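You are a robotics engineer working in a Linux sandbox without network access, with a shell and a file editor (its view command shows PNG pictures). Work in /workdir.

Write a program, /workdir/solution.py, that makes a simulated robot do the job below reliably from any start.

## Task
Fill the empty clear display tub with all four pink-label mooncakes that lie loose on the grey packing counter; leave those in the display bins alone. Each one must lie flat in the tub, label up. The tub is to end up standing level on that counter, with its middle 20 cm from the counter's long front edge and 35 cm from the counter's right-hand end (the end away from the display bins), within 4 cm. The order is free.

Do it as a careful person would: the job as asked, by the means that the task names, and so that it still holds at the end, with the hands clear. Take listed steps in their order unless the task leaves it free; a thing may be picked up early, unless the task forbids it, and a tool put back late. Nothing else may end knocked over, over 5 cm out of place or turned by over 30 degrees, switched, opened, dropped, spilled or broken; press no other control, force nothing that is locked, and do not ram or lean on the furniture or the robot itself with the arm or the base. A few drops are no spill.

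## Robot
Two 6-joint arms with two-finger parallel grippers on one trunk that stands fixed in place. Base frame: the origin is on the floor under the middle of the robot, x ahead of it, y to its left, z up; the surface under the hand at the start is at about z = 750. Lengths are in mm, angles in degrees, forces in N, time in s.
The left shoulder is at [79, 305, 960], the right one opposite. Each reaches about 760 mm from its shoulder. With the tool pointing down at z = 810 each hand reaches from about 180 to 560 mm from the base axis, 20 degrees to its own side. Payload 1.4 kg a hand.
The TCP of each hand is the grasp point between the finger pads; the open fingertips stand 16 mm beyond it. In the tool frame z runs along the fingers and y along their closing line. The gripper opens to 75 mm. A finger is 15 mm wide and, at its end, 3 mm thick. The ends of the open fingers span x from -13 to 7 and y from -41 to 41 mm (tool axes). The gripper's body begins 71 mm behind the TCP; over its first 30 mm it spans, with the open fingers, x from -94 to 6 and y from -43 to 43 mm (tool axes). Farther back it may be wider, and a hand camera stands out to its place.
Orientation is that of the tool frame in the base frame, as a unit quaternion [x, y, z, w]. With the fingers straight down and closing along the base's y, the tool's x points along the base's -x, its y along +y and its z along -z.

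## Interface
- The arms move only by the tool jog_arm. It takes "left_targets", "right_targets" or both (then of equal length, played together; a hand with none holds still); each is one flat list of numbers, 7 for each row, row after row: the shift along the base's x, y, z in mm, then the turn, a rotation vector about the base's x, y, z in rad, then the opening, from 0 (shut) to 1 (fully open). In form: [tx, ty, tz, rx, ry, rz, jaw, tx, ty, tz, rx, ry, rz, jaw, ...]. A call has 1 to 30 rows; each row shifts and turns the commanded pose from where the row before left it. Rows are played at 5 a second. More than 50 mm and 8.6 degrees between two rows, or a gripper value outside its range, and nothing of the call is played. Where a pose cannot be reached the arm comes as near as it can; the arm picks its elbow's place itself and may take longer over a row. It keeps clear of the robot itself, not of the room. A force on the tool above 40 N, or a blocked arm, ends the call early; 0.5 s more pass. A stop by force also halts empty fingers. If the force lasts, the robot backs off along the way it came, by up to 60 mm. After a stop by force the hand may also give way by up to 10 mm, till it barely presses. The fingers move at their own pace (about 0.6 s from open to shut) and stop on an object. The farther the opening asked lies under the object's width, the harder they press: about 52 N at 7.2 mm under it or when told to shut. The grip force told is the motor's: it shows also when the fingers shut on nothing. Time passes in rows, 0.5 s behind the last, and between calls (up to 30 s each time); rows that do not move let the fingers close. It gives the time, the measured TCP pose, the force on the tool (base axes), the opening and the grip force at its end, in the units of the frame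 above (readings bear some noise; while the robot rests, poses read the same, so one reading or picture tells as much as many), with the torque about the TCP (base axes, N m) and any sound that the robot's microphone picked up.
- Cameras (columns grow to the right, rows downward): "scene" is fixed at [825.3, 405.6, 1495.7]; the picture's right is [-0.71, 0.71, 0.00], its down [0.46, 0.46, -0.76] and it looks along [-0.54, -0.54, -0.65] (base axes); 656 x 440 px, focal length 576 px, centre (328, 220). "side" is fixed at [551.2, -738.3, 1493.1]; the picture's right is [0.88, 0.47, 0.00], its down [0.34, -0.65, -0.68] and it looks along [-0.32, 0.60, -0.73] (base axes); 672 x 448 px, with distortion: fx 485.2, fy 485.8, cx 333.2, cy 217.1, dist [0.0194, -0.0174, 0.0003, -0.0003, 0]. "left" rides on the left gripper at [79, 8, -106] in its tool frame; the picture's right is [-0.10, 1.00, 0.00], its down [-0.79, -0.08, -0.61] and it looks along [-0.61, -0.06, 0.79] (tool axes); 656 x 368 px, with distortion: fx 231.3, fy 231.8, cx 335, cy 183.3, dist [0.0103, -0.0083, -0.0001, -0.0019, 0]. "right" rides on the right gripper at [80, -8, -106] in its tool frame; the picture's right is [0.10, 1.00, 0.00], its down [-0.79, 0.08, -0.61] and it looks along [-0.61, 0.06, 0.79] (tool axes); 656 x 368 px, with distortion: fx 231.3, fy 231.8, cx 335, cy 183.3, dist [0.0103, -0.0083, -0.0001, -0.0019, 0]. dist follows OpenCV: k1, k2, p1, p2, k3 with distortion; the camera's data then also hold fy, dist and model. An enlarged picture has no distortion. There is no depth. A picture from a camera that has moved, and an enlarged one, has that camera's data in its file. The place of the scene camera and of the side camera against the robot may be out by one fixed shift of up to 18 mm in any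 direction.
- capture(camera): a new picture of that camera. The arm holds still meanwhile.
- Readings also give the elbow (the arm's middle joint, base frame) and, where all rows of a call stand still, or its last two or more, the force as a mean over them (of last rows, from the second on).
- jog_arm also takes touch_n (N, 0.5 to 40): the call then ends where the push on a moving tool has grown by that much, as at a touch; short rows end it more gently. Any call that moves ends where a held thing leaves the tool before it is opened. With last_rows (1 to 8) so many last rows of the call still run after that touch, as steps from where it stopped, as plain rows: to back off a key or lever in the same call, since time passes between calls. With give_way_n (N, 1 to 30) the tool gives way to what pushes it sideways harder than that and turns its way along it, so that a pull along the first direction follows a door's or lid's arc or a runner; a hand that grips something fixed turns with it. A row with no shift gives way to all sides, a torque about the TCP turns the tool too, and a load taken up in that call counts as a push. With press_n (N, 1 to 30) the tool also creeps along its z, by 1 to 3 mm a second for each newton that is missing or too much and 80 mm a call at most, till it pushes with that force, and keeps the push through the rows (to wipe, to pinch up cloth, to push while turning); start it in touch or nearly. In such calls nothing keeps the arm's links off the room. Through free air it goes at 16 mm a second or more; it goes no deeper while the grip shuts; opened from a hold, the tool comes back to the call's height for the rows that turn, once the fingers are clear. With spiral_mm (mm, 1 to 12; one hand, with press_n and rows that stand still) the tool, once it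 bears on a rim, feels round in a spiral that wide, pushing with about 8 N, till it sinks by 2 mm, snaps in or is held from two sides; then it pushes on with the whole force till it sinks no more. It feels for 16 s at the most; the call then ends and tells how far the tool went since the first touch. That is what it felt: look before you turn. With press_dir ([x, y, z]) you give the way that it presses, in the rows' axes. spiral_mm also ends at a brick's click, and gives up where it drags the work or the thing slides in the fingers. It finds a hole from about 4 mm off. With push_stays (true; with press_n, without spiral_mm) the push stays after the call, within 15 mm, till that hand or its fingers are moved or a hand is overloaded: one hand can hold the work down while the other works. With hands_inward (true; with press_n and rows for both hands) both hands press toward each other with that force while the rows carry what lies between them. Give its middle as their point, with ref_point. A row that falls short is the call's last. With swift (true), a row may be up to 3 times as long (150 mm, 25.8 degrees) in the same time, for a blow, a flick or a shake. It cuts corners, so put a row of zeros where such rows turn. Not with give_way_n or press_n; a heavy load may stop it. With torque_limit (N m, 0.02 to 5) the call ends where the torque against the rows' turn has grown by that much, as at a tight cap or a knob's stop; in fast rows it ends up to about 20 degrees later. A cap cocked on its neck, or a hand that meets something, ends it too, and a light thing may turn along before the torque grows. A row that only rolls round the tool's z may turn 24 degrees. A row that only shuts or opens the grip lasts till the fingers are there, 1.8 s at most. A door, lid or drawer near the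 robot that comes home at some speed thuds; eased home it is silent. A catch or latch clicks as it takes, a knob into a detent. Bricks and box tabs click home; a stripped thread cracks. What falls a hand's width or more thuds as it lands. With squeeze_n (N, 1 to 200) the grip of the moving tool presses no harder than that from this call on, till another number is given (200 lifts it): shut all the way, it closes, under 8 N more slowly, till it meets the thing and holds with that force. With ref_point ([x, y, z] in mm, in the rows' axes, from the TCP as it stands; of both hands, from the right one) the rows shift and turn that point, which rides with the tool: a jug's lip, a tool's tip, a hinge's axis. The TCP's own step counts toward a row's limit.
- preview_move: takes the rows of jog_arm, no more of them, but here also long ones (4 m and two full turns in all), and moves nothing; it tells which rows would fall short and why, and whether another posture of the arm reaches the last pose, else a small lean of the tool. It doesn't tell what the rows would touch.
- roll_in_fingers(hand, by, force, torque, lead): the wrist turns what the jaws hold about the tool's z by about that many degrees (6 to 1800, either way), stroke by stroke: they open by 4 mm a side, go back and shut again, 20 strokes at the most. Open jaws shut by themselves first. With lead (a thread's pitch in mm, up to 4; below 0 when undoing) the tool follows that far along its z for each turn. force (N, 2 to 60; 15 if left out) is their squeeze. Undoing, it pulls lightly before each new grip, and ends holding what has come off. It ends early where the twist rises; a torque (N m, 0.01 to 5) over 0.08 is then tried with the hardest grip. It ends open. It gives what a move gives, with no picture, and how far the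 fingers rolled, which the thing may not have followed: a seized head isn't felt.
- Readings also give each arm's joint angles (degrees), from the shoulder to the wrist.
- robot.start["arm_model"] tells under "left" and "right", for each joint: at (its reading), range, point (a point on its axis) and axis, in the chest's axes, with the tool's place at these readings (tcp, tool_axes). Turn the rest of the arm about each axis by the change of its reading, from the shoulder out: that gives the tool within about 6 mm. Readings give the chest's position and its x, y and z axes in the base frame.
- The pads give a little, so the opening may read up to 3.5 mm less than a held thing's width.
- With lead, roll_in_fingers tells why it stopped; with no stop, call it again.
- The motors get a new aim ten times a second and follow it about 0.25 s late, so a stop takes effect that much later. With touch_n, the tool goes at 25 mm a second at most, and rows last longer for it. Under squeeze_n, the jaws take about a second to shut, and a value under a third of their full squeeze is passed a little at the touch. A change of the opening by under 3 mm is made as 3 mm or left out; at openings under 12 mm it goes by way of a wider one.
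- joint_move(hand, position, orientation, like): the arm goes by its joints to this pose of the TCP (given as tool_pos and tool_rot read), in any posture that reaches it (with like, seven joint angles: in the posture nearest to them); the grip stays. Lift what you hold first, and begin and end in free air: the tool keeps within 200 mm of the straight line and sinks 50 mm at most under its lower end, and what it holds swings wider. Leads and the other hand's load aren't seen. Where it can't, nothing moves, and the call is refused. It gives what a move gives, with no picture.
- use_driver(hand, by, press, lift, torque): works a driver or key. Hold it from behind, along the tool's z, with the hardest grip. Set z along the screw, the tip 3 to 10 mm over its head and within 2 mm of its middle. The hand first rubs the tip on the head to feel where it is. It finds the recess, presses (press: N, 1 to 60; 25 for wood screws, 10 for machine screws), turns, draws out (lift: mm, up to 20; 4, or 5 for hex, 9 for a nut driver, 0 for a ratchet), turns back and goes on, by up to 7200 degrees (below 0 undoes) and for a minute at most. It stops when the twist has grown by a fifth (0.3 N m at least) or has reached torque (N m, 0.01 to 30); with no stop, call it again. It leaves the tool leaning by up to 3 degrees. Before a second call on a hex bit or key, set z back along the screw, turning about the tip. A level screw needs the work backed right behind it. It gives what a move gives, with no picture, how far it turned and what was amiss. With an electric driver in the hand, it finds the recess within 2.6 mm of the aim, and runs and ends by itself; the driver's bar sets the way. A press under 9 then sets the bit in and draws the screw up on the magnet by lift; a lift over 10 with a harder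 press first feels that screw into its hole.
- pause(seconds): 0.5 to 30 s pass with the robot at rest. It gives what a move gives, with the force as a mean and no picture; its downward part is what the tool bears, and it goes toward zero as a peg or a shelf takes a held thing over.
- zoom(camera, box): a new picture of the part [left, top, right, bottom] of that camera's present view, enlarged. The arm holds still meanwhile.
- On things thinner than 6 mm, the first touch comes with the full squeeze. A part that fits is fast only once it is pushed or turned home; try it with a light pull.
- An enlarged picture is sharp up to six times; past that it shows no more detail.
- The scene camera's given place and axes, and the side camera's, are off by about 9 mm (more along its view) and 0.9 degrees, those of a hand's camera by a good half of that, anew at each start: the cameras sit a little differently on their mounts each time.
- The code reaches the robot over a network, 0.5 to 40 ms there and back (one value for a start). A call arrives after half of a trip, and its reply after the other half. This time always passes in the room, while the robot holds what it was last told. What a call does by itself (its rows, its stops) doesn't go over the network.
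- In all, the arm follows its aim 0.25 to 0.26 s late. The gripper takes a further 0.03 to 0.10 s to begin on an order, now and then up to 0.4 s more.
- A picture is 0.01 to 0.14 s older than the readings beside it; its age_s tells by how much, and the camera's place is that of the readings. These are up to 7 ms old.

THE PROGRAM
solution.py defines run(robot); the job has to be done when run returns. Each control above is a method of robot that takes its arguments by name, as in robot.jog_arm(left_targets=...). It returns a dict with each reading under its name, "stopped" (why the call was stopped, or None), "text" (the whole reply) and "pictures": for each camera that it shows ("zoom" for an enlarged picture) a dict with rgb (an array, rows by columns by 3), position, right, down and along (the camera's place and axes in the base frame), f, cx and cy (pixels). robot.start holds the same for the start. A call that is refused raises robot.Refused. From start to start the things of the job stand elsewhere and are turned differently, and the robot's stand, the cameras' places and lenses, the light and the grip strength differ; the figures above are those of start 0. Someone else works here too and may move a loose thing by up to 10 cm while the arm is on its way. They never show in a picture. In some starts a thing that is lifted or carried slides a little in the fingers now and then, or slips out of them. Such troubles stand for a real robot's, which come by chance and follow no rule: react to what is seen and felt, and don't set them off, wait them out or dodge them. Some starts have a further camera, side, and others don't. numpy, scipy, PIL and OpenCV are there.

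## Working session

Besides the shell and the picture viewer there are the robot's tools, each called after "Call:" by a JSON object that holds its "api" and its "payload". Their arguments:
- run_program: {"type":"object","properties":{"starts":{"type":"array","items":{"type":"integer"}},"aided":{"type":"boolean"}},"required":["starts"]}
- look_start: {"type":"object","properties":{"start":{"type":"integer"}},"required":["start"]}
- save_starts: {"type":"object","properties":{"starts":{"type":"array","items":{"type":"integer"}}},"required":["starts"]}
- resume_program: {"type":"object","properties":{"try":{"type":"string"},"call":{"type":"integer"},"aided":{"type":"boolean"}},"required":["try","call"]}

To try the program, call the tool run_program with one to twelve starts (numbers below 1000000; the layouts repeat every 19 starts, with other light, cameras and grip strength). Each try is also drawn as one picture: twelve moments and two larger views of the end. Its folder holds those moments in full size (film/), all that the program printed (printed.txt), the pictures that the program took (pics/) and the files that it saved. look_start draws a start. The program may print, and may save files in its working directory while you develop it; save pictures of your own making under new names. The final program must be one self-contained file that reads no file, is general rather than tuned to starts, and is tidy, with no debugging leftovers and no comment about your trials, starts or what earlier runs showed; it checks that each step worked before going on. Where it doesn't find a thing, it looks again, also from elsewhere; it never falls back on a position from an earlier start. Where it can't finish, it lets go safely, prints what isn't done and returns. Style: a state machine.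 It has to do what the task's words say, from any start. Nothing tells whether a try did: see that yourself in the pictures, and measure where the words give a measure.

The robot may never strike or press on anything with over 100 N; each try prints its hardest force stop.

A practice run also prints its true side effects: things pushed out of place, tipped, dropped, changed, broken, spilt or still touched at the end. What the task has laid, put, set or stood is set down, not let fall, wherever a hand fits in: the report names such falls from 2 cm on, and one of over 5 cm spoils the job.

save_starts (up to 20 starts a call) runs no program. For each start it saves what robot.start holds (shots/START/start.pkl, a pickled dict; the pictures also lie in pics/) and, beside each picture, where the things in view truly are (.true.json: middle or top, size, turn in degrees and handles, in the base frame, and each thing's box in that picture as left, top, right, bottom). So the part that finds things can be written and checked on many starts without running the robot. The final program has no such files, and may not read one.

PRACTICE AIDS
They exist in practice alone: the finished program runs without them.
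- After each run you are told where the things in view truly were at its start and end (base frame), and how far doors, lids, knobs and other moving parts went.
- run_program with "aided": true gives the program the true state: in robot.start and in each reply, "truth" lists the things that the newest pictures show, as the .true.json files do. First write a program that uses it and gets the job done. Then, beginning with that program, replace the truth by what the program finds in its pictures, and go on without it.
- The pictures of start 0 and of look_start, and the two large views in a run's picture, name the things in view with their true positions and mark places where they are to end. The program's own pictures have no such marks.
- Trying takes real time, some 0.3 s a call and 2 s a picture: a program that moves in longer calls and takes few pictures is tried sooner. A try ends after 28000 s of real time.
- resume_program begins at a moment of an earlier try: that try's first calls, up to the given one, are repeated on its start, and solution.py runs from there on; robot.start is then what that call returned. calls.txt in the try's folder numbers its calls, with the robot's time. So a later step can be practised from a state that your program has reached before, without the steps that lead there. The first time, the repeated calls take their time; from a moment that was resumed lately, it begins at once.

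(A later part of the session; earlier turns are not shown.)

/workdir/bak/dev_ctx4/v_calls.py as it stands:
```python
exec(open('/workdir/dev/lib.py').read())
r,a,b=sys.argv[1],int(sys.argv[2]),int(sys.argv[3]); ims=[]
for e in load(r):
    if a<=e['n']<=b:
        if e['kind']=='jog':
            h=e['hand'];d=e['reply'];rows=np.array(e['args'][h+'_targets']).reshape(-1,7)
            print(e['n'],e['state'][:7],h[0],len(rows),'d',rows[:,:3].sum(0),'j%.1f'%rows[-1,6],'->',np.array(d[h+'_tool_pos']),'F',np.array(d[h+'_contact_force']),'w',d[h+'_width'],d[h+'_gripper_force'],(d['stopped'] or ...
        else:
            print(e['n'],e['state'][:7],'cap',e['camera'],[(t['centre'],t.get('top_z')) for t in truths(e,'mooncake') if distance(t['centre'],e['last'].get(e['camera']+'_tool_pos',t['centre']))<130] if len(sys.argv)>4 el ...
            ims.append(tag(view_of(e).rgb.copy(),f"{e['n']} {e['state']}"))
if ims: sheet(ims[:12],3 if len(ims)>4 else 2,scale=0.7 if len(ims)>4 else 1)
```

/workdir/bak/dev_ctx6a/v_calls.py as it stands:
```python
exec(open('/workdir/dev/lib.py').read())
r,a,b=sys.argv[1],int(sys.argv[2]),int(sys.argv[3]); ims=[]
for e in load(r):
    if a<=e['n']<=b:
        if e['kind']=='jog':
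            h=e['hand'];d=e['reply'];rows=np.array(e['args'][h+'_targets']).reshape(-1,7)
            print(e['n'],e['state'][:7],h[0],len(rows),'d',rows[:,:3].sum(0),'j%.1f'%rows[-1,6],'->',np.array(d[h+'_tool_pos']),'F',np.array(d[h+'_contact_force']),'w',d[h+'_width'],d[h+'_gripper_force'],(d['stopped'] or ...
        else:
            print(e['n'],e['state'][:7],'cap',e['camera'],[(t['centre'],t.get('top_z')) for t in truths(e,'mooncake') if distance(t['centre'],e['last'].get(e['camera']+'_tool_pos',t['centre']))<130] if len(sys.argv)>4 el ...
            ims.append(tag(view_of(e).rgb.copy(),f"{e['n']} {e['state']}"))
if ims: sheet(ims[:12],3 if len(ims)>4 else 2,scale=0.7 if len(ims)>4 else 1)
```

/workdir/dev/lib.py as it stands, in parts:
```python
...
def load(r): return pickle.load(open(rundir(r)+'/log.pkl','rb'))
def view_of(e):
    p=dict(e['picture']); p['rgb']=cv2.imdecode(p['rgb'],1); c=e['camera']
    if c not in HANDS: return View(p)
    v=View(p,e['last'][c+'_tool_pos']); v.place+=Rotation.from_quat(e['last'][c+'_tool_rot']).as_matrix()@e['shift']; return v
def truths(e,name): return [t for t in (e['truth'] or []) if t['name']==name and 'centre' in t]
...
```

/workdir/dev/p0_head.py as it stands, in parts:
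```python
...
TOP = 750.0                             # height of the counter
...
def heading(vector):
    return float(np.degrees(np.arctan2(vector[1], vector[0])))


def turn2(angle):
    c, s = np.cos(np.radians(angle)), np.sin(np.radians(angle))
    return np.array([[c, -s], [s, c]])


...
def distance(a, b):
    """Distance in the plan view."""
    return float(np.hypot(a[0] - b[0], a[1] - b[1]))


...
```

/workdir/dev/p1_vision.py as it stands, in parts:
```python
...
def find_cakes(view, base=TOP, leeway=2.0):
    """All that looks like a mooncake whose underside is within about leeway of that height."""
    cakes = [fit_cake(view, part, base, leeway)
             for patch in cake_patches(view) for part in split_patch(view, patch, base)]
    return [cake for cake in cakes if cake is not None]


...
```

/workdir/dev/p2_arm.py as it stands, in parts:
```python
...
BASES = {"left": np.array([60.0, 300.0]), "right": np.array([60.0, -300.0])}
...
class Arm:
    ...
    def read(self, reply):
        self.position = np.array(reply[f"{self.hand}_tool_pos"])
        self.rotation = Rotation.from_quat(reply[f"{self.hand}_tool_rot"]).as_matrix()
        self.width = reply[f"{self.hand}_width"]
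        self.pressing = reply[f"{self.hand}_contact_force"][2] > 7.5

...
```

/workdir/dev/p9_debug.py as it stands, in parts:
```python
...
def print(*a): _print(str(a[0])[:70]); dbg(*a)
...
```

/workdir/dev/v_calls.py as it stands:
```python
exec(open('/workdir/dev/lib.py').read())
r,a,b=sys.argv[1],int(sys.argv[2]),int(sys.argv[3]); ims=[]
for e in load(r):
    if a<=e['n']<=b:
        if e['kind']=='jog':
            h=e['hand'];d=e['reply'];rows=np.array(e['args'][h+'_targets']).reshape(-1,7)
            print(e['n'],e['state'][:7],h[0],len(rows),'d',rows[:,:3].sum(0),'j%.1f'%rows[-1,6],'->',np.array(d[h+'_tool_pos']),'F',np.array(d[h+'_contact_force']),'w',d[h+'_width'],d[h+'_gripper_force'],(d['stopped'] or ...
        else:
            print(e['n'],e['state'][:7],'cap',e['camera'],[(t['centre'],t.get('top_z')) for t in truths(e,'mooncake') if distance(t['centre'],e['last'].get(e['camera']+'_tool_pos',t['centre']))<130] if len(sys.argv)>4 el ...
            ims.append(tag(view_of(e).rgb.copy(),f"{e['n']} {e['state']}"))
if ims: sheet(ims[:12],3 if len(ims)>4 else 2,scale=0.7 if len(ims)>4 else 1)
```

View /workdir/tmp/a.png

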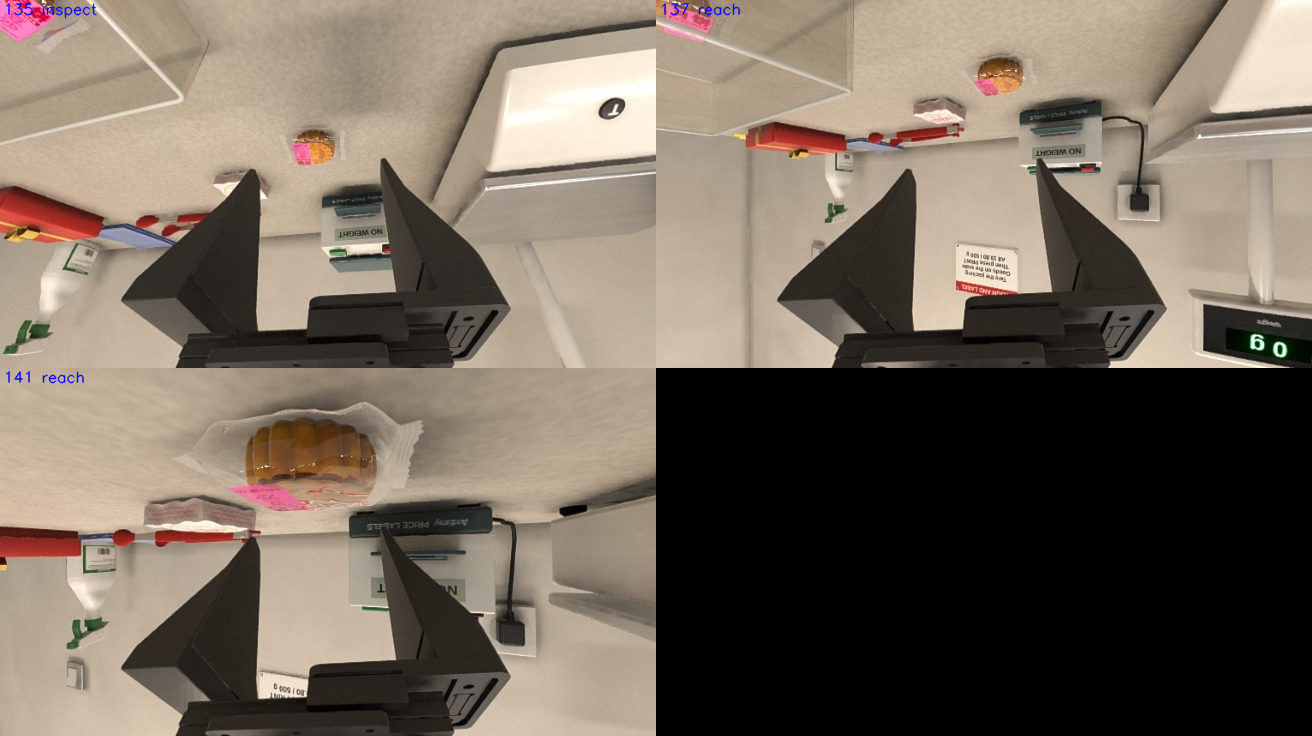

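```bash
cd /workdir && cat > dev/t_first.py <<'E'
import os
os.environ['OMP_NUM_THREADS']='1'; os.environ['OPENBLAS_NUM_THREADS']='1'
exec(open('/workdir/dev/lib.py').read())
cv2.setNumThreads(1)
from multiprocessing import Pool
def work(d):
    L=pickle.load(open(d,'rb')); out=[]; prev=''
    caps=[e for e in L if e['kind']=='cap']
    for a,e,nx in zip(caps,caps[1:],caps[2:]):
        if not(a['state']=='inspect' and e['state']=='reach' and nx['state']=='reach' and e.get('truth')): continue
        h=e['camera']; R=Rotation.from_quat(e['last'][h+'_tool_rot']).as_matrix(); tilt=np.degrees(np.arccos(-R[2,2])); yaw=heading(R[:,1])-90
        if tilt<22: continue
        p=np.array(nx['last'][h+'_tool_pos']); T=truths(e,'mooncake')
        if not T: continue
        t=min(T,key=lambda t:distance(t['centre'],p)); c=np.array(t['centre'],float)
        row=f"{d.split('/')[-2]:14s} {e['n']:4d} t{tilt:3.0f} reach {distance(c,BASES[h]):4.0f} back {distance(c,e['last'][h+'_tool_pos']):4.0f}"
        for ee,lws in((e,(4,12,30)),(nx,(12,))):
            v=view_of(ee); row+=' |'
            for lw in lws:
                k=min(find_cakes(v,TOP,lw),key=lambda k:distance(k.xy,c),default=None)
                if k is None or distance(k.xy,c)>80: row+='       none     '; continue
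                x=(k.xy-c[:2])@turn2(yaw); row+=f" ({x[0]:4.0f}{x[1]:4.0f}{k.base-TOP:4.0f}{' ' if k.whole else '*'})"
        out.append((tilt,row))
    return out
if __name__=='__main__':
    ds=[d for r in sys.argv[1:] for d in sorted(glob.glob(f'/workdir/runs/{int(r):03d}_*/log.pkl'))]
    with Pool() as p: R=sum(p.map(work,ds,1),[])
    for t,r in sorted(R): print(r)
E
python3 dev/t_first.py 17 18 19 20 23 24 25 26
```

```text
018_start121     14 t 25 reach  346 back   27 | (  -2  -5  -2 ) (  -2  -5  -3 ) (  -2  -5  -3 ) | (   0  -1  -3 )
017_start16      14 t 25 reach  470 back   52 | (  -1  -8   5 ) (  -3  -8   8 ) (  -3  -8   8 ) | (  -2  -3   5 )
020_start206     13 t 25 reach  470 back   54 | (  -2  -7   4 ) (  -4  -6   7 ) (  -5  -6   7 ) | (  -2  -2   6 )
018_start119     86 t 25 reach  526 back   43 | (   7   3  14 ) (   5   3  17 ) (   5   2  17 ) | (   2   1  12 )
020_start200    125 t 25 reach  240 back   14 | (  10 -12   5 ) (   9 -12   6 ) (   9 -12   6 ) | (   7  -3   6 )
017_start9       62 t 25 reach  527 back   61 | (  -6  -1   1 ) (  -7  -1   1 ) (  -7  -1   1 ) |       none     
026_start228    109 t 25 reach  481 back   64 | (  -4  -1  -2 ) (  -3  -1  -4 ) (  -2  -1  -4 ) | (   4  -2  -1 )
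018_start119     59 t 25 reach  523 back   50 | (  15  -8   7 ) (   9  -7  13 ) (   9  -7  14 ) | (   2  -4   9 )
026_start224     41 t 25 reach  539 back   60 | (   5  -6   5 ) (   2  -5   9 ) (   2  -5   9 ) | (   1  -2   7 )
018_start18      64 t 25 reach  524 back   56 | (   6  -1   8 ) (   3  -1  11 ) (   3  -1  12 ) | (  -0  -2   8 )
026_start224    155 t 25 reach  413 back   15 | (  10   6   3 ) (   9   6   4 ) (   9   6   4 ) | (   8   0   1 )
020_start207     55 t 25 reach  343 back   25 | (  -1  -1   2 ) (  -2  -1   3 ) (  -2  -1   3 ) | (  -1  -0   2 )
023_start218    500 t 25 reach  414 back   27 | (  -2 -11   4 ) (  -3 -11   6 ) (  -4 -11   6 ) | (  -2  -4   1 )
018_start15      30 t 25 reach  447 back   46 | (  12  -0   8 ) (  10  -1  10 ) (  10  -1  11 ) | (   6  -3   6 )
020_start205     13 t 25 reach  447 back   47 | (  12  -1   9 ) (   9  -1  12 ) (   9  -1  13 ) | (   6  -3   7 )
017_start6       53 t 25 reach  460 back   57 | (   4   1   4 ) (   2   1   6 ) (   2   1   6 ) | (   3  -4   5 )
018_start4      169 t 25 reach  243 back   28 | (   7  -9  -1 ) (   7  -9  -1 ) (   7  -9  -1 ) | (   6  -2  -1 )
018_start18      14 t 25 reach  519 back   53 | (   6  -1   8 ) (   3  -1  11 ) (   3  -1  12 ) | (  -1  -1   9 )
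018_start122     73 t 25 reach  493 back   71 | (  -3  -2  -6 ) (  -1  -2  -8 ) (  -1  -2  -9 ) | (   1  -2  -5 )
026_start226    398 t 30 reach  339 back    6 | (   4  -4  10*) (   3  -4  11*) (   3  -4  12*) | (   2  -3  10 )
025_start220    278 t 30 reach  402 back   17 | (  10   4   9 ) (   9   4  10 ) (   8   4  10 ) | (   3   0   9 )
026_start227     14 t 30 reach  519 back   59 | (   4   1   9 ) (   2   1  12 ) (   1   0  12 ) | (   2  -2   7 )
018_start114     55 t 30 reach  477 back   76 | ( -11   5 -11 ) (  -8   4 -15 ) (  -7   4 -16 ) | (   2   7 -14 )
026_start224    228 t 30 reach  580 back   60 | (   8   4   7 ) (   5   4  10 ) (   5   4  10 ) | (   6   5   7 )
017_start9       14 t 30 reach  412 back   40 | ( -10  -4  -7 ) (  -8  -4  -9 ) (  -8  -4 -10 ) | (  -0  -1 -11 )
020_start209     55 t 30 reach  477 back   77 | ( -11   5 -11 ) (  -7   5 -16 ) (  -6   5 -17 ) | (   3   7 -13 )
018_start117     83 t 30 reach  531 back   73 | (  -2  -3  -2 ) (  -0  -4  -3 ) (  -0  -4  -4 ) | (   7   0  -6 )
020_start200     83 t 30 reach  435 back   43 | (  -4  -6   2 ) (  -4  -6   3 ) (  -4  -6   3 ) | (  -3  -3   1 )
020_start208     13 t 30 reach  519 back   61 | (   7   0   8 ) (   4  -0  11 ) (   4  -0  11 ) | (   2  -2   7 )
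026_start228     81 t 30 reach  477 back   76 | ( -11   5 -13 ) (  -8   5 -17 ) (  -7   5 -17 ) | (   1   7 -13 )
025_start222    262 t 30 reach  578 back   80 | (  -3  -6  -6 ) (  -1  -6  -8 ) (  -1  -6  -9 ) | ( -67  16  -3*)
020_start202     55 t 35 reach  588 back   65 | (  10  -8   8 ) (   7  -8  11 ) (   6  -8  11 ) | (   1  -4   8 )
018_start119     14 t 35 reach  413 back   40 | (  -8 -13   1 ) (  -8 -13   1 ) (  -8 -13   1 ) | (  76  19  -8*)
020_start201    134 t 35 reach  580 back   56 | (  12  -2  13 ) (  10  -2  14 ) (  10  -2  15 ) | (   5  -5  11 )
024_start220    528 t 35 reach  580 back   75 | (  14  -1  13 ) (  10  -0  16 ) (  10  -0  17 ) | (   3  -2  12 )
024_start219    267 t 35 reach  435 back   63 | (  -3  -3   3 ) (  -5  -3   5 ) (  -5  -3   5 ) | (  -3  -2   2 )
020_start202     97 t 35 reach  500 back   54 | (   7  -3   7 ) (   6  -3   8 ) (   6  -3   9 ) | (   6  -4   7 )
020_start201     95 t 35 reach  402 back   22 | (   8   2  10*) (   7   2  11*) (   7   2  12*) | (   2   0  10 )
025_start220    315 t 35 reach  580 back   75 | (  16   1  13 ) (  12   1  16 ) (  11   1  16 ) | (   4  -1  12 )
025_start221    111 t 35 reach  588 back   84 | (  12  -6   9 ) (   7  -6  13 ) (   6  -6  14 ) | (   3  -4   8 )
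025_start221    158 t 35 reach  579 back   79 | (  19   0   4 ) (  16   0   6 ) (  15   0   7 ) | (   8   3   4 )
024_start218    225 t 35 reach  596 back   98 | (  -0  -9   0 ) (  -0  -9   0 ) (  -0  -9   0 ) | (   2  -4   3 )
017_start12      96 t 35 reach  500 back   53 | (   7  -2  10 ) (   6  -3  11 ) (   5  -3  11 ) | (   6  -4   9 )
020_start205     70 t 35 reach  539 back   64 | (   5  -6   9 ) (   3  -6  12 ) (   3  -6  12 ) | (   1  -3   9 )
026_start224     14 t 35 reach  447 back   49 | (  11   1   8 ) (   9   1  11 ) (   8   1  11 ) | (   5  -3   9 )
017_start10      87 t 35 reach  435 back   45 | (  -3  -7   3 ) (  -4  -7   4 ) (  -4  -7   4 ) | (  -3  -3   2 )
020_start203    148 t 35 reach  578 back   84 | (  -3  -7  -7 ) (  -0  -6 -10 ) (   0  -6 -10 ) | (   3  -2  -6 )
018_start4       84 t 36 reach  515 back   90 | ( -11  -6  -7 ) (  -7  -5 -11 ) (  -6  -5 -12 ) | (   5  -1 -11 )
018_start118     86 t 36 reach  517 back   83 | (  -8  -9  -5 ) (  -6  -9  -7 ) (  -6  -8  -7 ) | (   2  -2  -8 )
026_start227    235 t 38 reach  205 back   62 | (  -1  -0   4 ) (  -2  -0   5 ) (  -2  -0   5 ) | (  -1  -3   4 )
018_start15      70 t 40 reach  582 back   60 | (   8   2  11 ) (   7   2  12 ) (   6   2  13 ) | (   8   2   9 )
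017_start12      58 t 40 reach  588 back   63 | (   7  -5  12 ) (   5  -5  14 ) (   4  -5  14 ) | (   3  -4   8 )
025_start221    310 t 40 reach  581 back   86 | (  15  -7   9 ) (  12  -6  11 ) (  12  -6  11 ) | (  14  -2  10 )
020_start205     54 t 40 reach  582 back   62 | (   6   3   9*) (   5   3  11*) (   4   3  11*) |       none     
020_start209    142 t 40 reach  448 back   53 | (  -0  -3  -4 ) (   1  -3  -5 ) (   1  -3  -5 ) | (  -1   4   3 )
018_start18     190 t 40 reach  205 back   27 | (   2  -3   5*) (   1  -3   6*) (   1  -3   6*) | (  -3  -2   4 )
018_start114    142 t 40 reach  448 back   55 | (   1  -1  -4 ) (   2  -1  -5 ) (   3  -1  -6 ) | (   1   1   3 )
026_start224    111 t 40 reach  582 back   95 | (  15  -1   5 ) (   8   0  11 ) (   7   1  11 ) | (   6   2  10 )
018_start15      14 t 40 reach  539 back   66 | (   3  -4  11 ) (   2  -4  12 ) (   1  -4  13 ) | ( -14 -69   6 )
020_start204    134 t 40 reach  620 back   60 | (  11  -9  10 ) (   9  -9  12 ) (   9  -9  12 ) | (   3  -5  10 )
025_start221    182 t 40 reach  500 back   86 | (   7   0   9 ) (   5   0  11 ) (   5  -0  11 ) | (   6  -3   9 )
018_start117     57 t 40 reach  512 back   75 | (   1  -5  -4 ) (   2  -5  -6 ) (   3  -5  -6 ) | (  -0 -57   1 )
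026_start227    123 t 44 reach  485 back   72 | (  15   1  26 ) (  12   1  28 ) (  12   1  28 ) | (  18   3  22 )
020_start200    185 t 44 reach  534 back   63 | (   4  -5  -0*) (   4  -5  -1*) (   4  -5  -1*) | (   4  -0   1 )
018_start17     143 t 45 reach  594 back   69 | (   1  -1   0 ) (   0  -1   1 ) (   0  -1   1 ) | (   4  -0   3 )
023_start219     44 t 45 reach  435 back   45 | (  -1  -6   2*) (  -2  -6   3*) (  -3  -6   3*) | (  -3  -3   2 )
026_start227    359 t 45 reach  433 back   84 | (   2   2   7 ) (  -0   2   8 ) (  -1   2   8 ) | (   3  -3   7 )
020_start200    161 t 45 reach  543 back   81 | (  -3  -6   0 ) (  -3  -6   1 ) (  -3  -6   1 ) | (  -0  -0  -3 )
023_start220     15 t 45 reach  329 back   20 | (   8  -9   7*) (   6  -9   9*) (   5  -9   9*) | (   4  -2   7 )
023_start218     90 t 45 reach  527 back   68 | (  -0  -0  -0*) (  -0  -0  -0*) (  -0  -0  -0*) | ( -37  -0  25 )
017_start10     129 t 45 reach  540 back   63 | (   3  -5   1*) (   3  -4   2*) (   3  -4   2*) | (   6  -1  -0 )
023_start218    361 t 45 reach  335 back   39 | (  -8   3  -2*) (  -5   3  -5*) (  -4   3  -5*) |       none     
023_start218    262 t 45 reach  355 back   40 | (  -1   7  -3*) (   3   7  -6*) (   4   7  -7*) |       none     
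023_start218    140 t 45 reach  412 back   45 | (  19  -3 -32*) (  29  -4 -40*) (  33  -4 -44*) | (  -0   2  -2*)
020_start210    137 t 45 reach  654 back   85 | (  -9  -7   1 ) (  -9  -7   1 ) (  -9  -7   1 ) | (  -3  -1  -2 )
026_start226     99 t 45 reach  581 back  103 | (   6  -2  12 ) (   2  -2  15 ) (   2  -2  16 ) | (   5  -0  12*)
023_start218     14 t 45 reach  527 back   69 | (   0  -1  -1*) (   1  -1  -1*) (   1  -1  -1*) | ( -37  -2  26 )
026_start226    151 t 45 reach  592 back  100 | (   9   1  13 ) (   5   0  15 ) (   4   0  16 ) | (   4   5  13*)
025_start223    351 t 45 reach  620 back  118 | (  15 -10  12 ) (  10 -10  15 ) (   9 -10  15 ) | (   2  -6  11 )
018_start15     115 t 45 reach  554 back   65 | (   1  -5  12 ) (  -0  -5  13 ) (  -1  -5  13 ) | (  -0  -4   9 )
026_start226    481 t 45 reach  594 back  123 | (   1  -3  -1 ) (   2  -3  -2 ) (   2  -3  -2 ) | (   4  -0   1 )
026_start226    124 t 45 reach  587 back  100 | (  10   0  12 ) (   5  -0  15 ) (   4  -0  15 ) | (   6   1  12*)
023_start218     74 t 45 reach  527 back   69 | (  -1  -1  -0*) (  -0  -1  -1*) (  -0  -1  -1*) | ( -52   4  31 )
023_start218    239 t 45 reach  355 back   38 | (  -1   8  -1*) (   0   8  -2*) (   1   8  -3*) |       none     
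023_start218    311 t 45 reach  337 back   39 | (  -6 -11  -1*) (  -5 -11  -1*) (  -5 -11  -1*) |       none     
023_start218    333 t 45 reach  337 back   39 | (  -6 -11  -0*) (  -6 -11  -0*) (  -6 -11  -0*) | (  -6  -3  -3 )
026_start228    400 t 45 reach  463 back  114 | ( -13  -9  -7 ) ( -10  -9  -8 ) ( -10  -9  -9 ) | ( -15   5 -11 )
023_start218    467 t 45 reach  419 back   37 | (   5 -11  -0*) (   5 -11  -0*) (   5 -11  -1*) |       none     
018_start121    139 t 45 reach  612 back   75 | (   1  -4  -2 ) (   2  -4  -3 ) (   2  -4  -3 ) | (   8   0  -3 )
026_start229    253 t 45 reach  654 back  142 | (  -7  -4  -1 ) (  -6  -4  -1 ) (  -6  -4  -1 ) | (  -2  -1  -1 )
026_start226     40 t 45 reach  569 back  105 | (  12  -1   7 ) (   5  -1  12 ) (   5  -1  12 ) | (   9  -3  12*)
020_start207    135 t 45 reach  594 back   68 | (  -2  -1  -0 ) (  -2  -1  -0 ) (  -1  -1  -0 ) | (   4   0   1 )
023_start218    208 t 45 reach  384 back   41 | (  -5 -11  -1*) (  -4 -11  -2*) (  -3 -11  -2*) | (  -0  -4  -2 )
018_start122    156 t 45 reach  601 back   82 | (  -2  -0  -5*) (  -1  -0  -6*) (  -1  -0  -6*) | (   7   0  -7 )
017_start14     140 t 45 reach  620 back   56 | (  10 -11  13 ) (   9 -11  15 ) (   8 -11  15 ) | (   4  -6  10 )
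026_start226     75 t 45 reach  578 back  104 | (   6  -2  11 ) (   2  -2  14 ) (   1  -2  15 ) | (   2   2  13*)
023_start218    193 t 45 reach  361 back   44 | (  -9 -11  -0*) (  -8 -11  -1*) (  -7 -11  -1*) | ( -24  70  -9 )
018_start118    130 t 49 reach  638 back   59 | (   7  -5  10*) (   5  -5  12*) (   5  -5  12*) | (   7   0  10 )
018_start4      148 t 50 reach  638 back   55 | (   8  -4  10*) (   7  -4  12*) (   6  -4  12*) | (   8   1   9 )
020_start206    159 t 50 reach  654 back   56 | (   4  -2  20 ) (   3  -2  21 ) (   2  -2  21 ) | (   1  -2  15 )
018_start4      128 t 50 reach  638 back   55 | (   9  -4   9*) (   7  -4  11*) (   7  -4  11*) | (  10   1   9 )
017_start16     168 t 50 reach  643 back   49 | (   6  -3  20 ) (   5  -3  21 ) (   5  -3  21 ) | (   4  -1  14 )
026_start227    153 t 50 reach  476 back   85 | (   8  26  26 ) (   5  26  28 ) (   4  26  29 ) | (  12  26  11*)
023_start218    438 t 50 reach  682 back   94 | (  -2   0 -14*) (  -1   0 -15*) (  -0   0 -15*) | (  17   2 -11 )
020_start205    105 t 50 reach  642 back   59 | (  18   4   6*) (  14   4   8*) (  13   4   9*) | (   5   5  11 )
024_start219    310 t 50 reach  551 back  127 | (   4   0   0 ) (   4   1   0 ) (   4   1   0 ) | (   9  -1  -1 )
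017_start9      176 t 50 reach  683 back  100 | (  -4  -0 -15*) (  -1  -1 -17*) (  -1  -1 -17*) | (  13   5 -11 )
023_start218    409 t 50 reach  681 back   98 | (   0  -4 -15*) (   2  -4 -17*) (   3  -4 -17*) | (  16   3 -15 )
017_start9      147 t 50 reach  681 back  100 | (  -5  -4 -15*) (  -2  -4 -17*) (  -2  -4 -18*) | (  19   2 -17 )
018_start115    141 t 51 reach  654 back   82 | (   1 -10  -2*) (   3 -10  -4*) (   3 -10  -4*) | (   3  -2  -3 )
024_start218    482 t 51 reach  685 back  173 | (   1   0 -19 ) (   9  -0 -24 ) (  11  -0 -25 ) | (  22   1 -12 )
026_start225    170 t 54 reach  639 back  152 | (  63   2   1 ) (  14   1  21 ) (  11   1  22 ) | (   4   0  10 )
026_start226    228 t 55 reach  606 back  137 | (  15   0  11 ) (   5  -0  16 ) (   4  -1  16 ) |       none     
026_start225    234 t 55 reach  639 back  151 | (  64   2   1 ) (  11   1  23 ) (   9   1  24 ) | (   4   0  10 )
020_start200     14 t 55 reach  550 back   68 | (  16  -3  -2*) (  18  -4  -3*) (  19  -4  -3*) | (   2  -4  -3 )
020_start211    136 t 55 reach  695 back   78 | (  -1  -1  -1*) (   1  -1  -2*) (   1  -1  -2*) | (   5  -3  -0 )
026_start225    137 t 55 reach  639 back  149 | (  64   2   1 ) (  15   1  21 ) (  12   1  22 ) | (   4  -0  10 )
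026_start226    278 t 55 reach  609 back  137 | (  12   1  12 ) (   5   1  16 ) (   4   1  16 ) |       none     
026_start225    218 t 55 reach  639 back  150 | (  64   2   1 ) (  12   1  22 ) (  10   1  23 ) | (   3   0  11 )
024_start219     15 t 55 reach  550 back  148 | (  -3   4   2*) (  -5   4   3*) (  -6   4   3*) | (   4  -1  -2*)
017_start16     139 t 55 reach  639 back   52 | (   9   4  20*) (   8   4  21*) (   8   4  21*) | (   2   1  13 )
026_start226    202 t 55 reach  599 back  135 | (  15   1  11 ) (   7   0  15 ) (   6   0  15 ) |       none     
018_start116    140 t 55 reach  695 back   82 | (  -8  -4  -1*) (  -6  -4  -1*) (  -6  -4  -2*) | (   4  -3  -3 )
017_start10      15 t 55 reach  550 back   69 | (   4  -5   1*) (   3  -5   1*) (   3  -5   1*) | (   3  -3  -1*)
026_start225    202 t 55 reach  639 back  149 | (  64   2   1 ) (  13   1  22 ) (  11   1  23 ) | (   4   0  10 )
026_start225    153 t 55 reach  639 back  149 | (  64   3   1 ) (  12   1  23 ) (  10   1  23 ) | (   4   0  10 )
026_start225    186 t 55 reach  639 back  150 | (  65   2   1 ) (  13   1  22 ) (  11   1  23 ) | (   3  -0  10 )
020_start206    131 t 55 reach  639 back   55 | (   7   6  19*) (   5   5  20*) (   5   5  20*) | (   3  -2  13 )
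026_start226    253 t 55 reach  609 back  136 | (  15   0  11 ) (   6  -0  15 ) (   5  -0  16 ) |       none     
017_start6      193 t 55 reach  668 back   57 | (  21 -17  10*) (  17 -17  12*) (  16 -17  12*) | (   4  -8  13 )
026_start226    177 t 55 reach  592 back  136 | (  18   2  10 ) (   8   1  15 ) (   7   1  15 ) | (   7   3  12*)
023_start219     15 t 55 reach  550 back   65 | (  11   0   1*) (   7   1   3*) (   6   1   4*) | (   2  -1  -1 )
017_start6      164 t 56 reach  661 back   56 | (   9 -14  15*) (   7 -14  16*) (   6 -13  17*) | (   1  -7  12 )
024_start218    454 t 56 reach  681 back  194 | (   6  -6 -26 ) (  13  -6 -29 ) (  15  -6 -30 ) | (  18   3 -13 )
```

```bash
cd /workdir && grep -v "^      \[" runs/026_start226/dbg.txt | cut -c1-190 | sed -n 1,62p; python3 dev/v_calls.py 26:226 38 54
```

```text
[4 7s] prepare [array([-2.8, -1.6, -0.4]), array([3.8, 3.7, 1.3])]
[10 14s] survey tub [ 350.6 -128.9] 90.2 true [ 346. -129.  787.] counter [ 237.5 -616.9] -0.3
[10 14s] choose right [ 324.7 -532.3] -> [ 284.8 -179.1]
[12 21s] inspect [ 312.4 -536.6] y161 b750.2 l1.16 m0.5 err[-6.6 -9.6] pick -19/0 clutter 0 nearest 308
      follow [0.3 3.3 1.7] [ 312.6 -532.8] y160 b753.5 l1.10 m0.5 err[-6.4 -5.8] t0
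[19 27s] reach [ 312.6 -532.8] y160 b753.5 l1.10 m0.5 err[-6.4 -5.8] pick -20/0
      follow [ 0.2  1.8 -2.3] [ 313.6 -531.8] y160 b753.3 l1.10 m0.6 err[-5.4 -4.8] t0
[24 33s] grip off [-1.3 -0.2  0.7] z 773.0 w 54.3
   SLIP 28 [281.7, -183.6, 907.3]
carry: the held thing left the tool
[30 53s] recover 
[35 59s] survey tub [ 350.6 -128.6] 90.2 true [ 346. -129.  787.] counter [ 237.5 -616.9] -0.3
[36 65s] choose left [ 283.3 -225.9] -> [ 406.9 -202.4]
[38 70s] inspect [ 272.8 -236.7] y175 b754.5 l1.34 m0.6 err[ -5.2 -10.7] pick -72/45 clutter 0 nearest 377 STROKE [-26.  60.] [-49.6  -1.7]
      follow [-2.7 -1.9  2. ] [ 280.1 -234.2] y176 b762.2 l1.31 m0.6 err[ 2.1 -8.2] t55
[45 84s] reach [ 280.1 -234.2] y176 b762.2 l1.31 m0.6 err[ 2.1 -8.2] pick -132/55 STROKE [ 26. -60.] [ 46.2 -20.1]
[64 110s] turn [ 244.5 -205.5  880.1]
[70 123s] survey tub [ 350.6 -129. ] 90.2 true [ 346. -129.  787.] counter [ 237.5 -616.9] -0.3
[71 129s] choose left [ 284.9 -235.7] -> [ 406.9 -202.7]
[73 134s] inspect [ 273.8 -246.1] y-155 b754.6 l1.22 m0.4 err[ -6.2 -11.1] pick -72/45 clutter 0 nearest 375 STROKE [-26.  60.] [-47.1  17.1]
      follow [-3.9  3.1  0.4] [ 282.7 -236.3] y-153 b762.6 l1.14 m0.6 err[ 2.7 -1.3] t45
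[79 144s] reach [ 282.7 -236.3] y-153 b762.6 l1.14 m0.6 err[ 2.7 -1.3] pick -72/45 STROKE [-26.  60.] [-47.1  17.1]
turn: the hand is held up on its way down
[89 162s] recover 
[94 171s] survey tub [ 340.4 -145.2] 86.4 true [ 335. -146.  787.] counter [ 237.5 -616.9] -0.3
[95 177s] choose left [ 267.7 -246.1] -> [ 391.6 -222.6]
[97 182s] inspect [ 255.4 -256.1] y-158 b754.6 l1.21 m0.5 err[ -6.6 -11.1] pick -78/45 clutter 0 nearest 377 STROKE [-26.  60.] [-47.1  17.1]
      follow [-1.9  2.7 -1.5] [ 262.6 -249.3] y-158 b762.4 l1.16 m0.5 err[ 0.6 -4.3] t45
[103 192s] reach [ 262.6 -249.3] y-158 b762.4 l1.16 m0.5 err[ 0.6 -4.3] pick -78/45 STROKE [-26.  60.] [-47.1  17.1]
turn: the hand is held up on its way down
[114 211s] recover 
[119 220s] survey tub [ 330.5 -160.8] 83.9 true [ 326. -160.  787.] counter [ 237.5 -616.9] -0.3
[120 226s] choose left [ 253.8 -257.7] -> [ 378.3 -240.3]
[122 231s] inspect [ 242.5 -267.1] y-161 b754.6 l1.21 m0.5 err[ -6.5 -11.1] pick -96/45 clutter 0 nearest 390 STROKE [-26.  60.] [-47.1  17.1]
      follow [-2.   1.3 -1.7] [ 249.  -262.3] y-161 b761.9 l1.16 m0.4 err[ 0.  -6.3] t45
[128 242s] reach [ 249.  -262.3] y-161 b761.9 l1.16 m0.4 err[ 0.  -6.3] pick -96/45 STROKE [-26.  60.] [-47.1  17.1]
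turn: the hand is held up on its way down
[140 260s] recover 
[146 271s] survey tub [ 330.4 -166.1] 84.2 true [ 325. -166.  787.] counter [ 237.5 -616.9] -0.3
[147 277s] choose left [ 254.9 -262.7] -> [ 378.6 -245.5]
[149 282s] inspect [ 243.1 -272.1] y-161 b754.6 l1.22 m0.4 err[ -5.9 -11.1] pick -96/45 clutter 0 nearest 386 STROKE [-26.  60.] [-47.1  17.1]
      follow [-3.6  3.3  2. ] [ 253.4 -264.6] y-161 b762.9 l1.15 m0.6 err[ 4.4 -3.6] t50
[156 294s] reach [ 253.4 -264.6] y-161 b762.9 l1.15 m0.6 err[ 4.4 -3.6] pick -84/50 STROKE [-26.  60.] [-48.6  10.9]
turn: the hand is held up on its way down
[167 312s] recover 
[172 322s] survey tub [ 320.3 -176.8] 81.1 true [ 315. -176.  787.] counter [ 237.5 -616.9] -0.3
[173 327s] choose left [ 240.2 -268. ] -> [ 364.1 -258.6]
[175 333s] inspect [ 228.2 -278. ] y-164 b754.5 l1.18 m0.4 err[ -6.8 -12. ] pick -102/55 clutter 0 nearest 401 STROKE [-26.  60.] [-47.1  17.1]
      follow [-8.3  3.3  0.8] [ 236.4 -272.9] y-166 b762.9 l1.24 m2.0 err[ 1.4 -6.9] t50
[181 344s] reach [ 236.4 -272.9] y-166 b762.9 l1.24 m2.0 err[ 1.4 -6.9] pick -90/50 STROKE [-26.  60.] [-48.6  10.9]
turn: the hand is held up on its way down
[192 362s] recover 
[197 372s] survey tub [ 319.3 -184.1] 81.5 true [ 315. -183.  787.] counter [ 237.5 -616.9] -0.3
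[198 377s] choose left [ 240.3 -274.7] -> [ 363.8 -265.6]
[200 383s] inspect [ 228.6 -285.5] y-163 b754.5 l1.23 m0.5 err[ -6.4 -12.5] pick -102/55 clutter 0 nearest 405 STROKE [-26.  60.] [-47.1  17.1]
      follow [-8.   3.3 -0.6] [ 237.9 -279.2] y-164 b762.7 l1.20 m0.5 err[ 2.9 -6.2] t55
[206 394s] reach [ 237.9 -279.2] y-164 b762.7 l1.20 m0.5 err[ 2.9 -6.2] pick -96/55 STROKE [-26.  60.] [-48.6  10.9]
turn: the hand is held up on its way down
[217 412s] recover 
[223 423s] survey tub [ 318.4 -191.9] 82.0 true [ 314. -191.  787.] counter [ 237.5 -616.9] -0.3
[224 428s] choose left [ 240.2 -281.9] -> [ 363.5 -273. ]
[226 433s] inspect [ 228.6 -292.8] y-162 b754.6 l1.23 m0.5 err[ -6.4 -12.8] pick -96/55 clutter 0 nearest 400 STROKE [-26.  60.] [-47.1  17.1]
38 inspect cap left 
39 reach l 9 d [ -5.9   2.5 -10.3] j1.0 -> [ 235.1 -130.7  904.8] F [ 1.9 -4.3  1.2] w 75.0 0.1   
40 reach cap left 
41 reach l 18 d [ 33.2 -57.6  -9.3] j1.0 -> [ 268.9 -188.1  902.5] F [-5.1  4.9 -0.3] w 75.0 0.0   
42 reach l 3 d [ 13.2 -42.1 -16.3] j1.0 -> [ 284.4 -229.8  889.2] F [-7.9 10.1  0. ] w 75.0 0.1   
43 reach l 3 d [ 6.6  0.2 -9.2] j1.0 -> [ 286.9 -229.6  869.7] F [ 6.8 -7.1 -0.9] w 75.0 0.0   
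44 reach l 1 d [ -5.6  -0.1 -17.1] j1.0 -> [ 285.  -231.6  867.2] F [ 2.3 -1.7  0.5] w 75.0 0.2   
45 reach cap left 
46 turn l 1 d [ 4.4  3.  22.8] j1.0 -> [ 285.6 -226.3  867.7] F [ 3.7 -5.2 -2.2] w 75.0 0.0   
47 turn l 1 d [-2.4 -4.4  9.2] j1.0 -> [ 286.  -229.5  882.2] F [ 5.3 -6.3  0.4] w 75.0 0.1   
48 turn l 1 d [ -1.9   4.7 -25.7] j1.0 -> [ 284.3 -227.3  872. ] F [-9.4 10.1 -0.4] w 75.0 0.0   
49 turn l 7 d [0. 0. 0.] j0.0 -> [ 283.5 -227.3  866.5] F [ 1.7 -2.4  0.4] w 0.0 0.0   
50 turn l 5 d [-16.7  59.4  21.3] j0.0 -> [ 266.6 -166.6  878. ] F [ 5.1 -5.5  0. ] w 0.0 0.0   
51 turn l 1 d [ -7.5   0.8 -19.5] j0.0 -> [ 263.2 -167.3  871.5] F [ 2.2 -2.6  1.7] w 0.0 0.0   
52 turn l 2 d [  2.8   1.3 -12. ] j0.0 -> [ 264.2 -165.9  860.4] F [-1.   1.7  1.8] w 0.0 0.1   
53 turn l 2 d [ -3.8  -2.  -12. ] j0.0 -> [ 262.1 -167.4  848.1] F [-3.7  4.1  1.8] w 0.0 0.0   
54 turn l 2 d [  4.9   1.9 -12.1] j0.0 -> [ 264.4 -166.9  836.5] F [-1.2  1.4  1.8] w 0.0 0.1   
```

View /workdir/tmp/a.png

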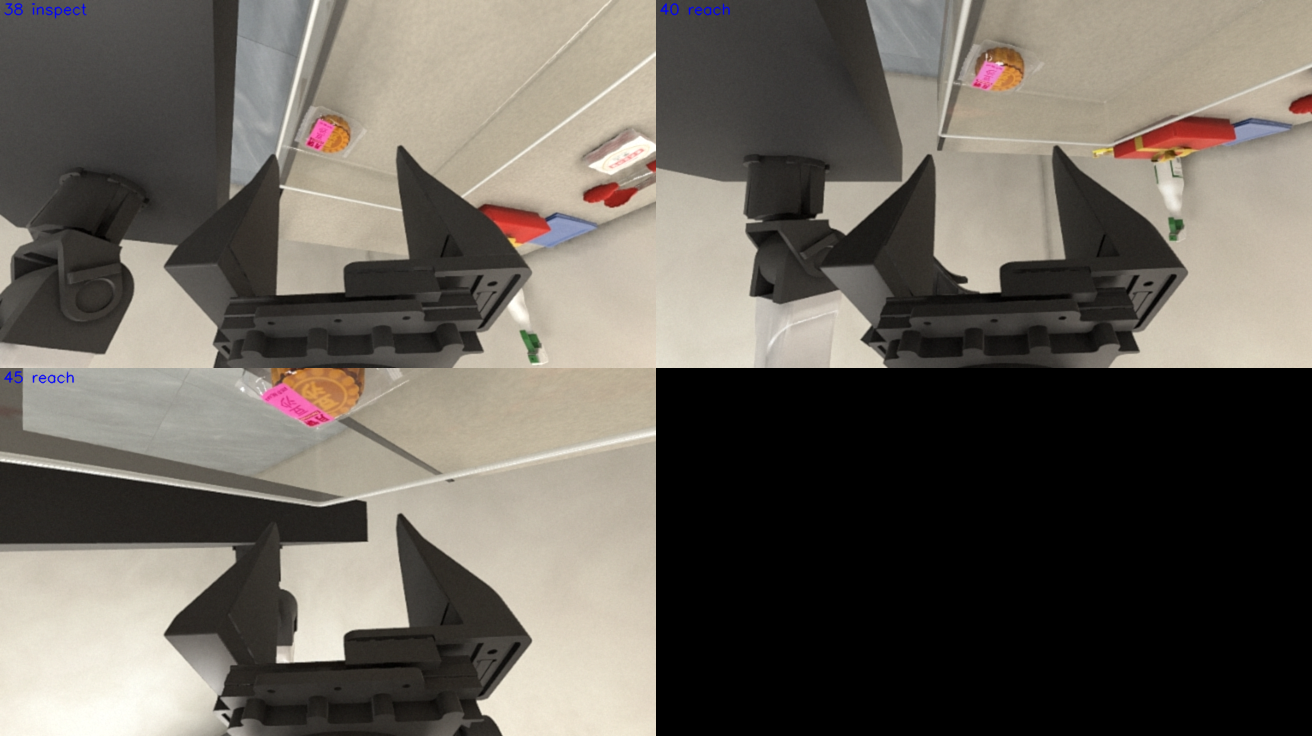

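```bash
cd /workdir && cut -c1-190 runs/026_start228/dbg.txt | sed -n 1,400p | grep -n "" | sed -n '1,12p;40,130p'
```

```text
1:[4 7s] prepare [array([-7.8, -4.9, 14.1]), array([ 2.9,  0.9, -1.3])]
2:[10 13s] survey tub [ 395.8 -226.6] 10.9 true [ 393. -226.  787.] counter [ 180.9 -689.7] -0.8
3:      [498.1  98.4] y156 b750.5 l1.07 m0.5 err[6.1 0.4]
4:      [ 279.5 -482.1] y-27 b751.0 l1.17 m0.3 err[ 1.5 -3.1]
5:      [373.5  70.6] y-17 b750.5 l1.20 m0.6 err[5.5 1.6]
6:      [414.5 -20.2] y-3 b750.6 l1.19 m0.6 err[4.5 0.8]
7:[10 13s] choose right [ 279.5 -482.1] -> [ 359.1 -300.8]
8:[12 20s] inspect [ 276.7 -472.1] y-24 b749.5 l1.03 m0.4 err[-1.3  6.9] pick -24/0 clutter 0 nearest 305
9:      follow [ 0.3 -2.8  0.7] [ 277.1 -477.4] y-24 b750.6 l1.05 m0.3 err[-0.9  1.6] t0
10:[18 25s] reach [ 277.1 -477.4] y-24 b750.6 l1.05 m0.3 err[-0.9  1.6] pick -24/0
11:      follow [ 0.6 -1.2 -3. ] [ 276.4 -479.3] y-24 b750.5 l1.05 m0.4 err[-1.6 -0.3] t0
12:      follow [ 1.2 -1.6 -0.1] [ 276.5 -479.8] y-24 b750.1 l1.05 m0.5 err[-1.5 -0.8] t0
40:[88 128s] reach [495.7 104.3] y158 b737.4 l1.12 m0.8 err[3.7 6.3] pick -22/30
41:      follow [2.2 0.1 1.9] [496.6 103.7] y158 b740.8 l1.12 m1.6 err[4.6 5.7] t30
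42:[94 134s] grip off [-2.3  0.6 -2.2] z 757.6 w 56.5
43:   SLIP 98 [311.8, -137.3, 905.8]
44:carry: the held thing left the tool
45:[100 154s] recover 
46:[105 162s] survey tub [ 396.1 -226.4] 10.9 true [ 393. -226.  787.] counter [ 180.9 -689.7] -0.8
47:      [ 276.8 -167.1] y122 b751.8 l1.13 m0.4 err[3.8 1.9]
48:      [ 363.4 -296.8] y89 b751.5 l1.22 m0.3 err[ 4.4 -0.8]
49:      [373.7  70.4] y-17 b750.5 l1.20 m0.6 err[5.7 1.4]
50:      [414.8 -20.2] y-3 b750.6 l1.18 m0.6 err[4.8 0.8]
51:   ODD [([273.0, -169.0, 767.0], None, None)]
52:[105 162s] choose right [373.7  70.4] -> [ 432.8 -152.2]
53:[107 168s] inspect [360.5  70.6] y-10 b749.8 l1.07 m0.5 err[-7.5  1.6] pick -10/25 clutter 0 nearest 261
54:      follow [ 5.5 -0.7  1.1] [371.3  66.8] y-10 b749.3 l1.00 m0.7 err[ 3.3 -2.2] t25
55:[113 176s] reach [371.3  66.8] y-10 b749.3 l1.00 m0.7 err[ 3.3 -2.2] pick -10/25
56:      follow [ 1.8  1.5 -0.8] [371.2  66.9] y-10 b750.4 l1.00 m0.7 err[ 3.2 -2.1] t25
57:[118 182s] grip off [-2.9 -2.3 -0.4] z 769.0 w 55.1
58:   SLIP 122 [406.5, -109.8, 907.9]
59:carry: the held thing left the tool
60:[124 202s] recover 
61:[129 210s] survey tub [ 395.9 -226.2] 10.9 true [ 393. -226.  787.] counter [ 180.9 -689.7] -0.8
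62:      [ 276.5 -166.6] y122 b752.1 l1.16 m0.4 err[3.5 2.4]
63:      [ 363.  -296.2] y89 b751.8 l1.22 m0.4 err[ 4.  -0.2]
64:   ODD [([353.0, -36.0, 772.0], None, None), ([273.0, -169.0, 767.0], None, None)]
65:[144 234s] search_cakes tub [ 395.9 -226.2] 10.9 true [ 393. -226.  787.] counter [ 180.9 -689.7] -0.8
66:      [ 276.5 -166.6] y122 b752.1 l1.16 m0.4 err[3.5 2.4]
67:      [ 354.1 -291.1] y90 b751.0 l1.16 m0.4 err[-4.9  4.9]
68:      [403.1 -16.1] y0 b752.0 l1.05 m0.8 err[-7.9  3.9]
69:[145 239s] choose right [403.1 -16.1] -> [ 432.6 -152. ]
70:inspect: the cake does not show where it was
71:[148 245s] recover 
72:[153 252s] survey tub [ 396.1 -226.9] 10.9 true [ 393. -226.  787.] counter [ 180.9 -689.7] -0.8
73:      [ 276.6 -167.5] y121 b752.1 l1.16 m0.4 err[3.6 1.5]
74:      [ 363.  -296.9] y88 b751.7 l1.23 m0.5 err[ 4.  -0.9]
75:   ODD [([353.0, -36.0, 772.0], None, None), ([273.0, -169.0, 767.0], None, None)]
76:[168 275s] search_cakes tub [ 396.1 -226.9] 10.9 true [ 393. -226.  787.] counter [ 180.9 -689.7] -0.8
77:      [ 276.6 -167.5] y121 b752.1 l1.16 m0.4 err[3.6 1.5]
78:      [ 353.9 -290.9] y91 b751.1 l1.17 m0.4 err[-5.1  5.1]
79:      [402.7 -15.3] y-0 b752.0 l1.06 m0.8 err[-8.3  4.7]
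80:[169 280s] choose right [402.7 -15.3] -> [ 432.8 -152.7]
81:inspect: the cake does not show where it was
82:[172 286s] recover 
83:[177 293s] survey tub [ 395.8 -226.6] 10.9 true [ 393. -226.  787.] counter [ 180.9 -689.7] -0.8
84:      [ 276.4 -167.4] y122 b752.2 l1.16 m0.4 err[3.4 1.6]
85:      [ 363.  -296.8] y88 b751.9 l1.23 m0.4 err[ 4.  -0.8]
86:      [357.3 -30.5] y150 b749.5 l0.00 m1.1 err[4.3 5.5]
87:      [414.9 -19.2] y-63 b751.1 l2.02 m1.5 err[3.9 0.8]
88:   ODD [([353.0, -36.0, 772.0], None, None), ([273.0, -169.0, 767.0], None, None)]
89:[177 293s] choose right [414.9 -19.2] -> [ 434.4 -162.1]
90:inspect: the cake does not show where it was
91:[180 300s] recover 
92:[185 307s] survey tub [ 395.6 -227. ] 10.9 true [ 393. -226.  787.] counter [ 180.9 -689.7] -0.8
93:      [ 276.2 -167.6] y121 b752.1 l1.14 m0.4 err[3.2 1.4]
94:      [ 362.9 -297.2] y89 b751.6 l1.23 m0.4 err[ 3.9 -1.2]
95:      [357.3 -31. ] y150 b749.6 l0.00 m1.0 err[4.3 5. ]
96:      [415.6 -19.8] y-54 b750.8 l2.00 m1.5 err[4.6 0.2]
97:   ODD [([353.0, -36.0, 772.0], None, None), ([273.0, -169.0, 767.0], None, None)]
98:[186 312s] choose left [415.6 -19.8] -> [ 335.9 -181.4]
99:inspect: the cake does not show where it was
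100:[189 319s] recover 
101:[194 326s] survey tub [ 396.2 -227.1] 10.9 true [ 393. -226.  787.] counter [ 180.9 -689.7] -0.8
102:      [ 363.3 -297. ] y89 b751.8 l1.22 m0.4 err[ 4.3 -1. ]
103:      [ 276.7 -169. ] y115 b750.8 l1.02 m1.0 err[ 3.7 -0. ]
104:   ODD [([353.0, -36.0, 772.0], None, None), ([273.0, -169.0, 767.0], None, None)]
105:[209 349s] search_cakes tub [ 396.2 -227.1] 10.9 true [ 393. -226.  787.] counter [ 180.9 -689.7] -0.8
106:      [ 354.2 -291.4] y91 b751.1 l1.17 m0.3 err[-4.8  4.6]
107:      [ 276.7 -169. ] y115 b750.8 l1.02 m1.0 err[ 3.7 -0. ]
108:      [403.1 -16. ] y0 b751.9 l1.05 m0.8 err[-7.9  4. ]
109:[210 354s] choose right [403.1 -16. ] -> [ 432.8 -152.8]
110:inspect: the cake does not show where it was
111:[213 360s] recover 
112:[218 367s] survey tub [ 395.8 -226.8] 10.9 true [ 393. -226.  787.] counter [ 180.9 -689.7] -0.8
113:      [ 276.2 -167.6] y121 b752.1 l1.14 m0.3 err[3.2 1.4]
114:      [ 362.8 -296.9] y89 b751.9 l1.23 m0.4 err[ 3.8 -0.9]
115:   ODD [([353.0, -36.0, 772.0], None, None), ([273.0, -169.0, 767.0], None, None)]
116:[218 367s] choose right [ 276.2 -167.6] -> [ 334.2 -171.4]
117:[220 372s] inspect [ 266.6 -166. ] y124 b753.5 l1.12 m0.7 err[-6.4  3. ] pick -60/0 clutter 0 nearest 163 STROKE [-26. -60.] [-39.  -34.2]
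118:      follow [ 1.5  0.2 -1.1] [ 269.  -167.2] y123 b755.2 l1.14 m0.3 err[-4.   1.8] t0
119:[226 382s] reach [ 269.  -167.2] y123 b755.2 l1.14 m0.3 err[-4.   1.8] pick -57/0
120:      follow [  0.4 -12.3 -21.1] [ 265.8 -171.4] y123 b752.4 l1.14 m1.1 err[-4.2 -2.4] t0
121:grip: the fingers have not passed beside the cake
122:[236 393s] recover 
123:[241 400s] survey tub [ 384.  -227.4] 12.4 true [ 381. -226.  787.] counter [ 180.9 -689.7] -0.8
124:      [ 354.5 -298.7] y90 b751.7 l1.21 m0.4 err[ 4.5 -1.7]
125:      [ 260.3 -175. ] y124 b751.1 l1.17 m0.4 err[-0.7 -3. ]
126:   ODD [([353.0, -35.0, 772.0], None, None), ([261.0, -172.0, 767.0], None, None)]
127:[241 400s] choose right [ 260.3 -175. ] -> [ 321.  -173.7]
128:[243 405s] inspect [ 253.5 -169. ] y125 b753.7 l1.11 m0.6 err[-7.5  3. ] pick -60/0 clutter 0 nearest 167 STROKE [-26. -60.] [-39.  -34.2]
129:      follow [ 2.8  0.2 -0.2] [ 256.3 -170.1] y125 b754.9 l1.14 m0.3 err[-4.7  1.9] t0
130:[249 416s] reach [ 256.3 -170.1] y125 b754.9 l1.14 m0.3 err[-4.7  1.9] pick -55/0
```

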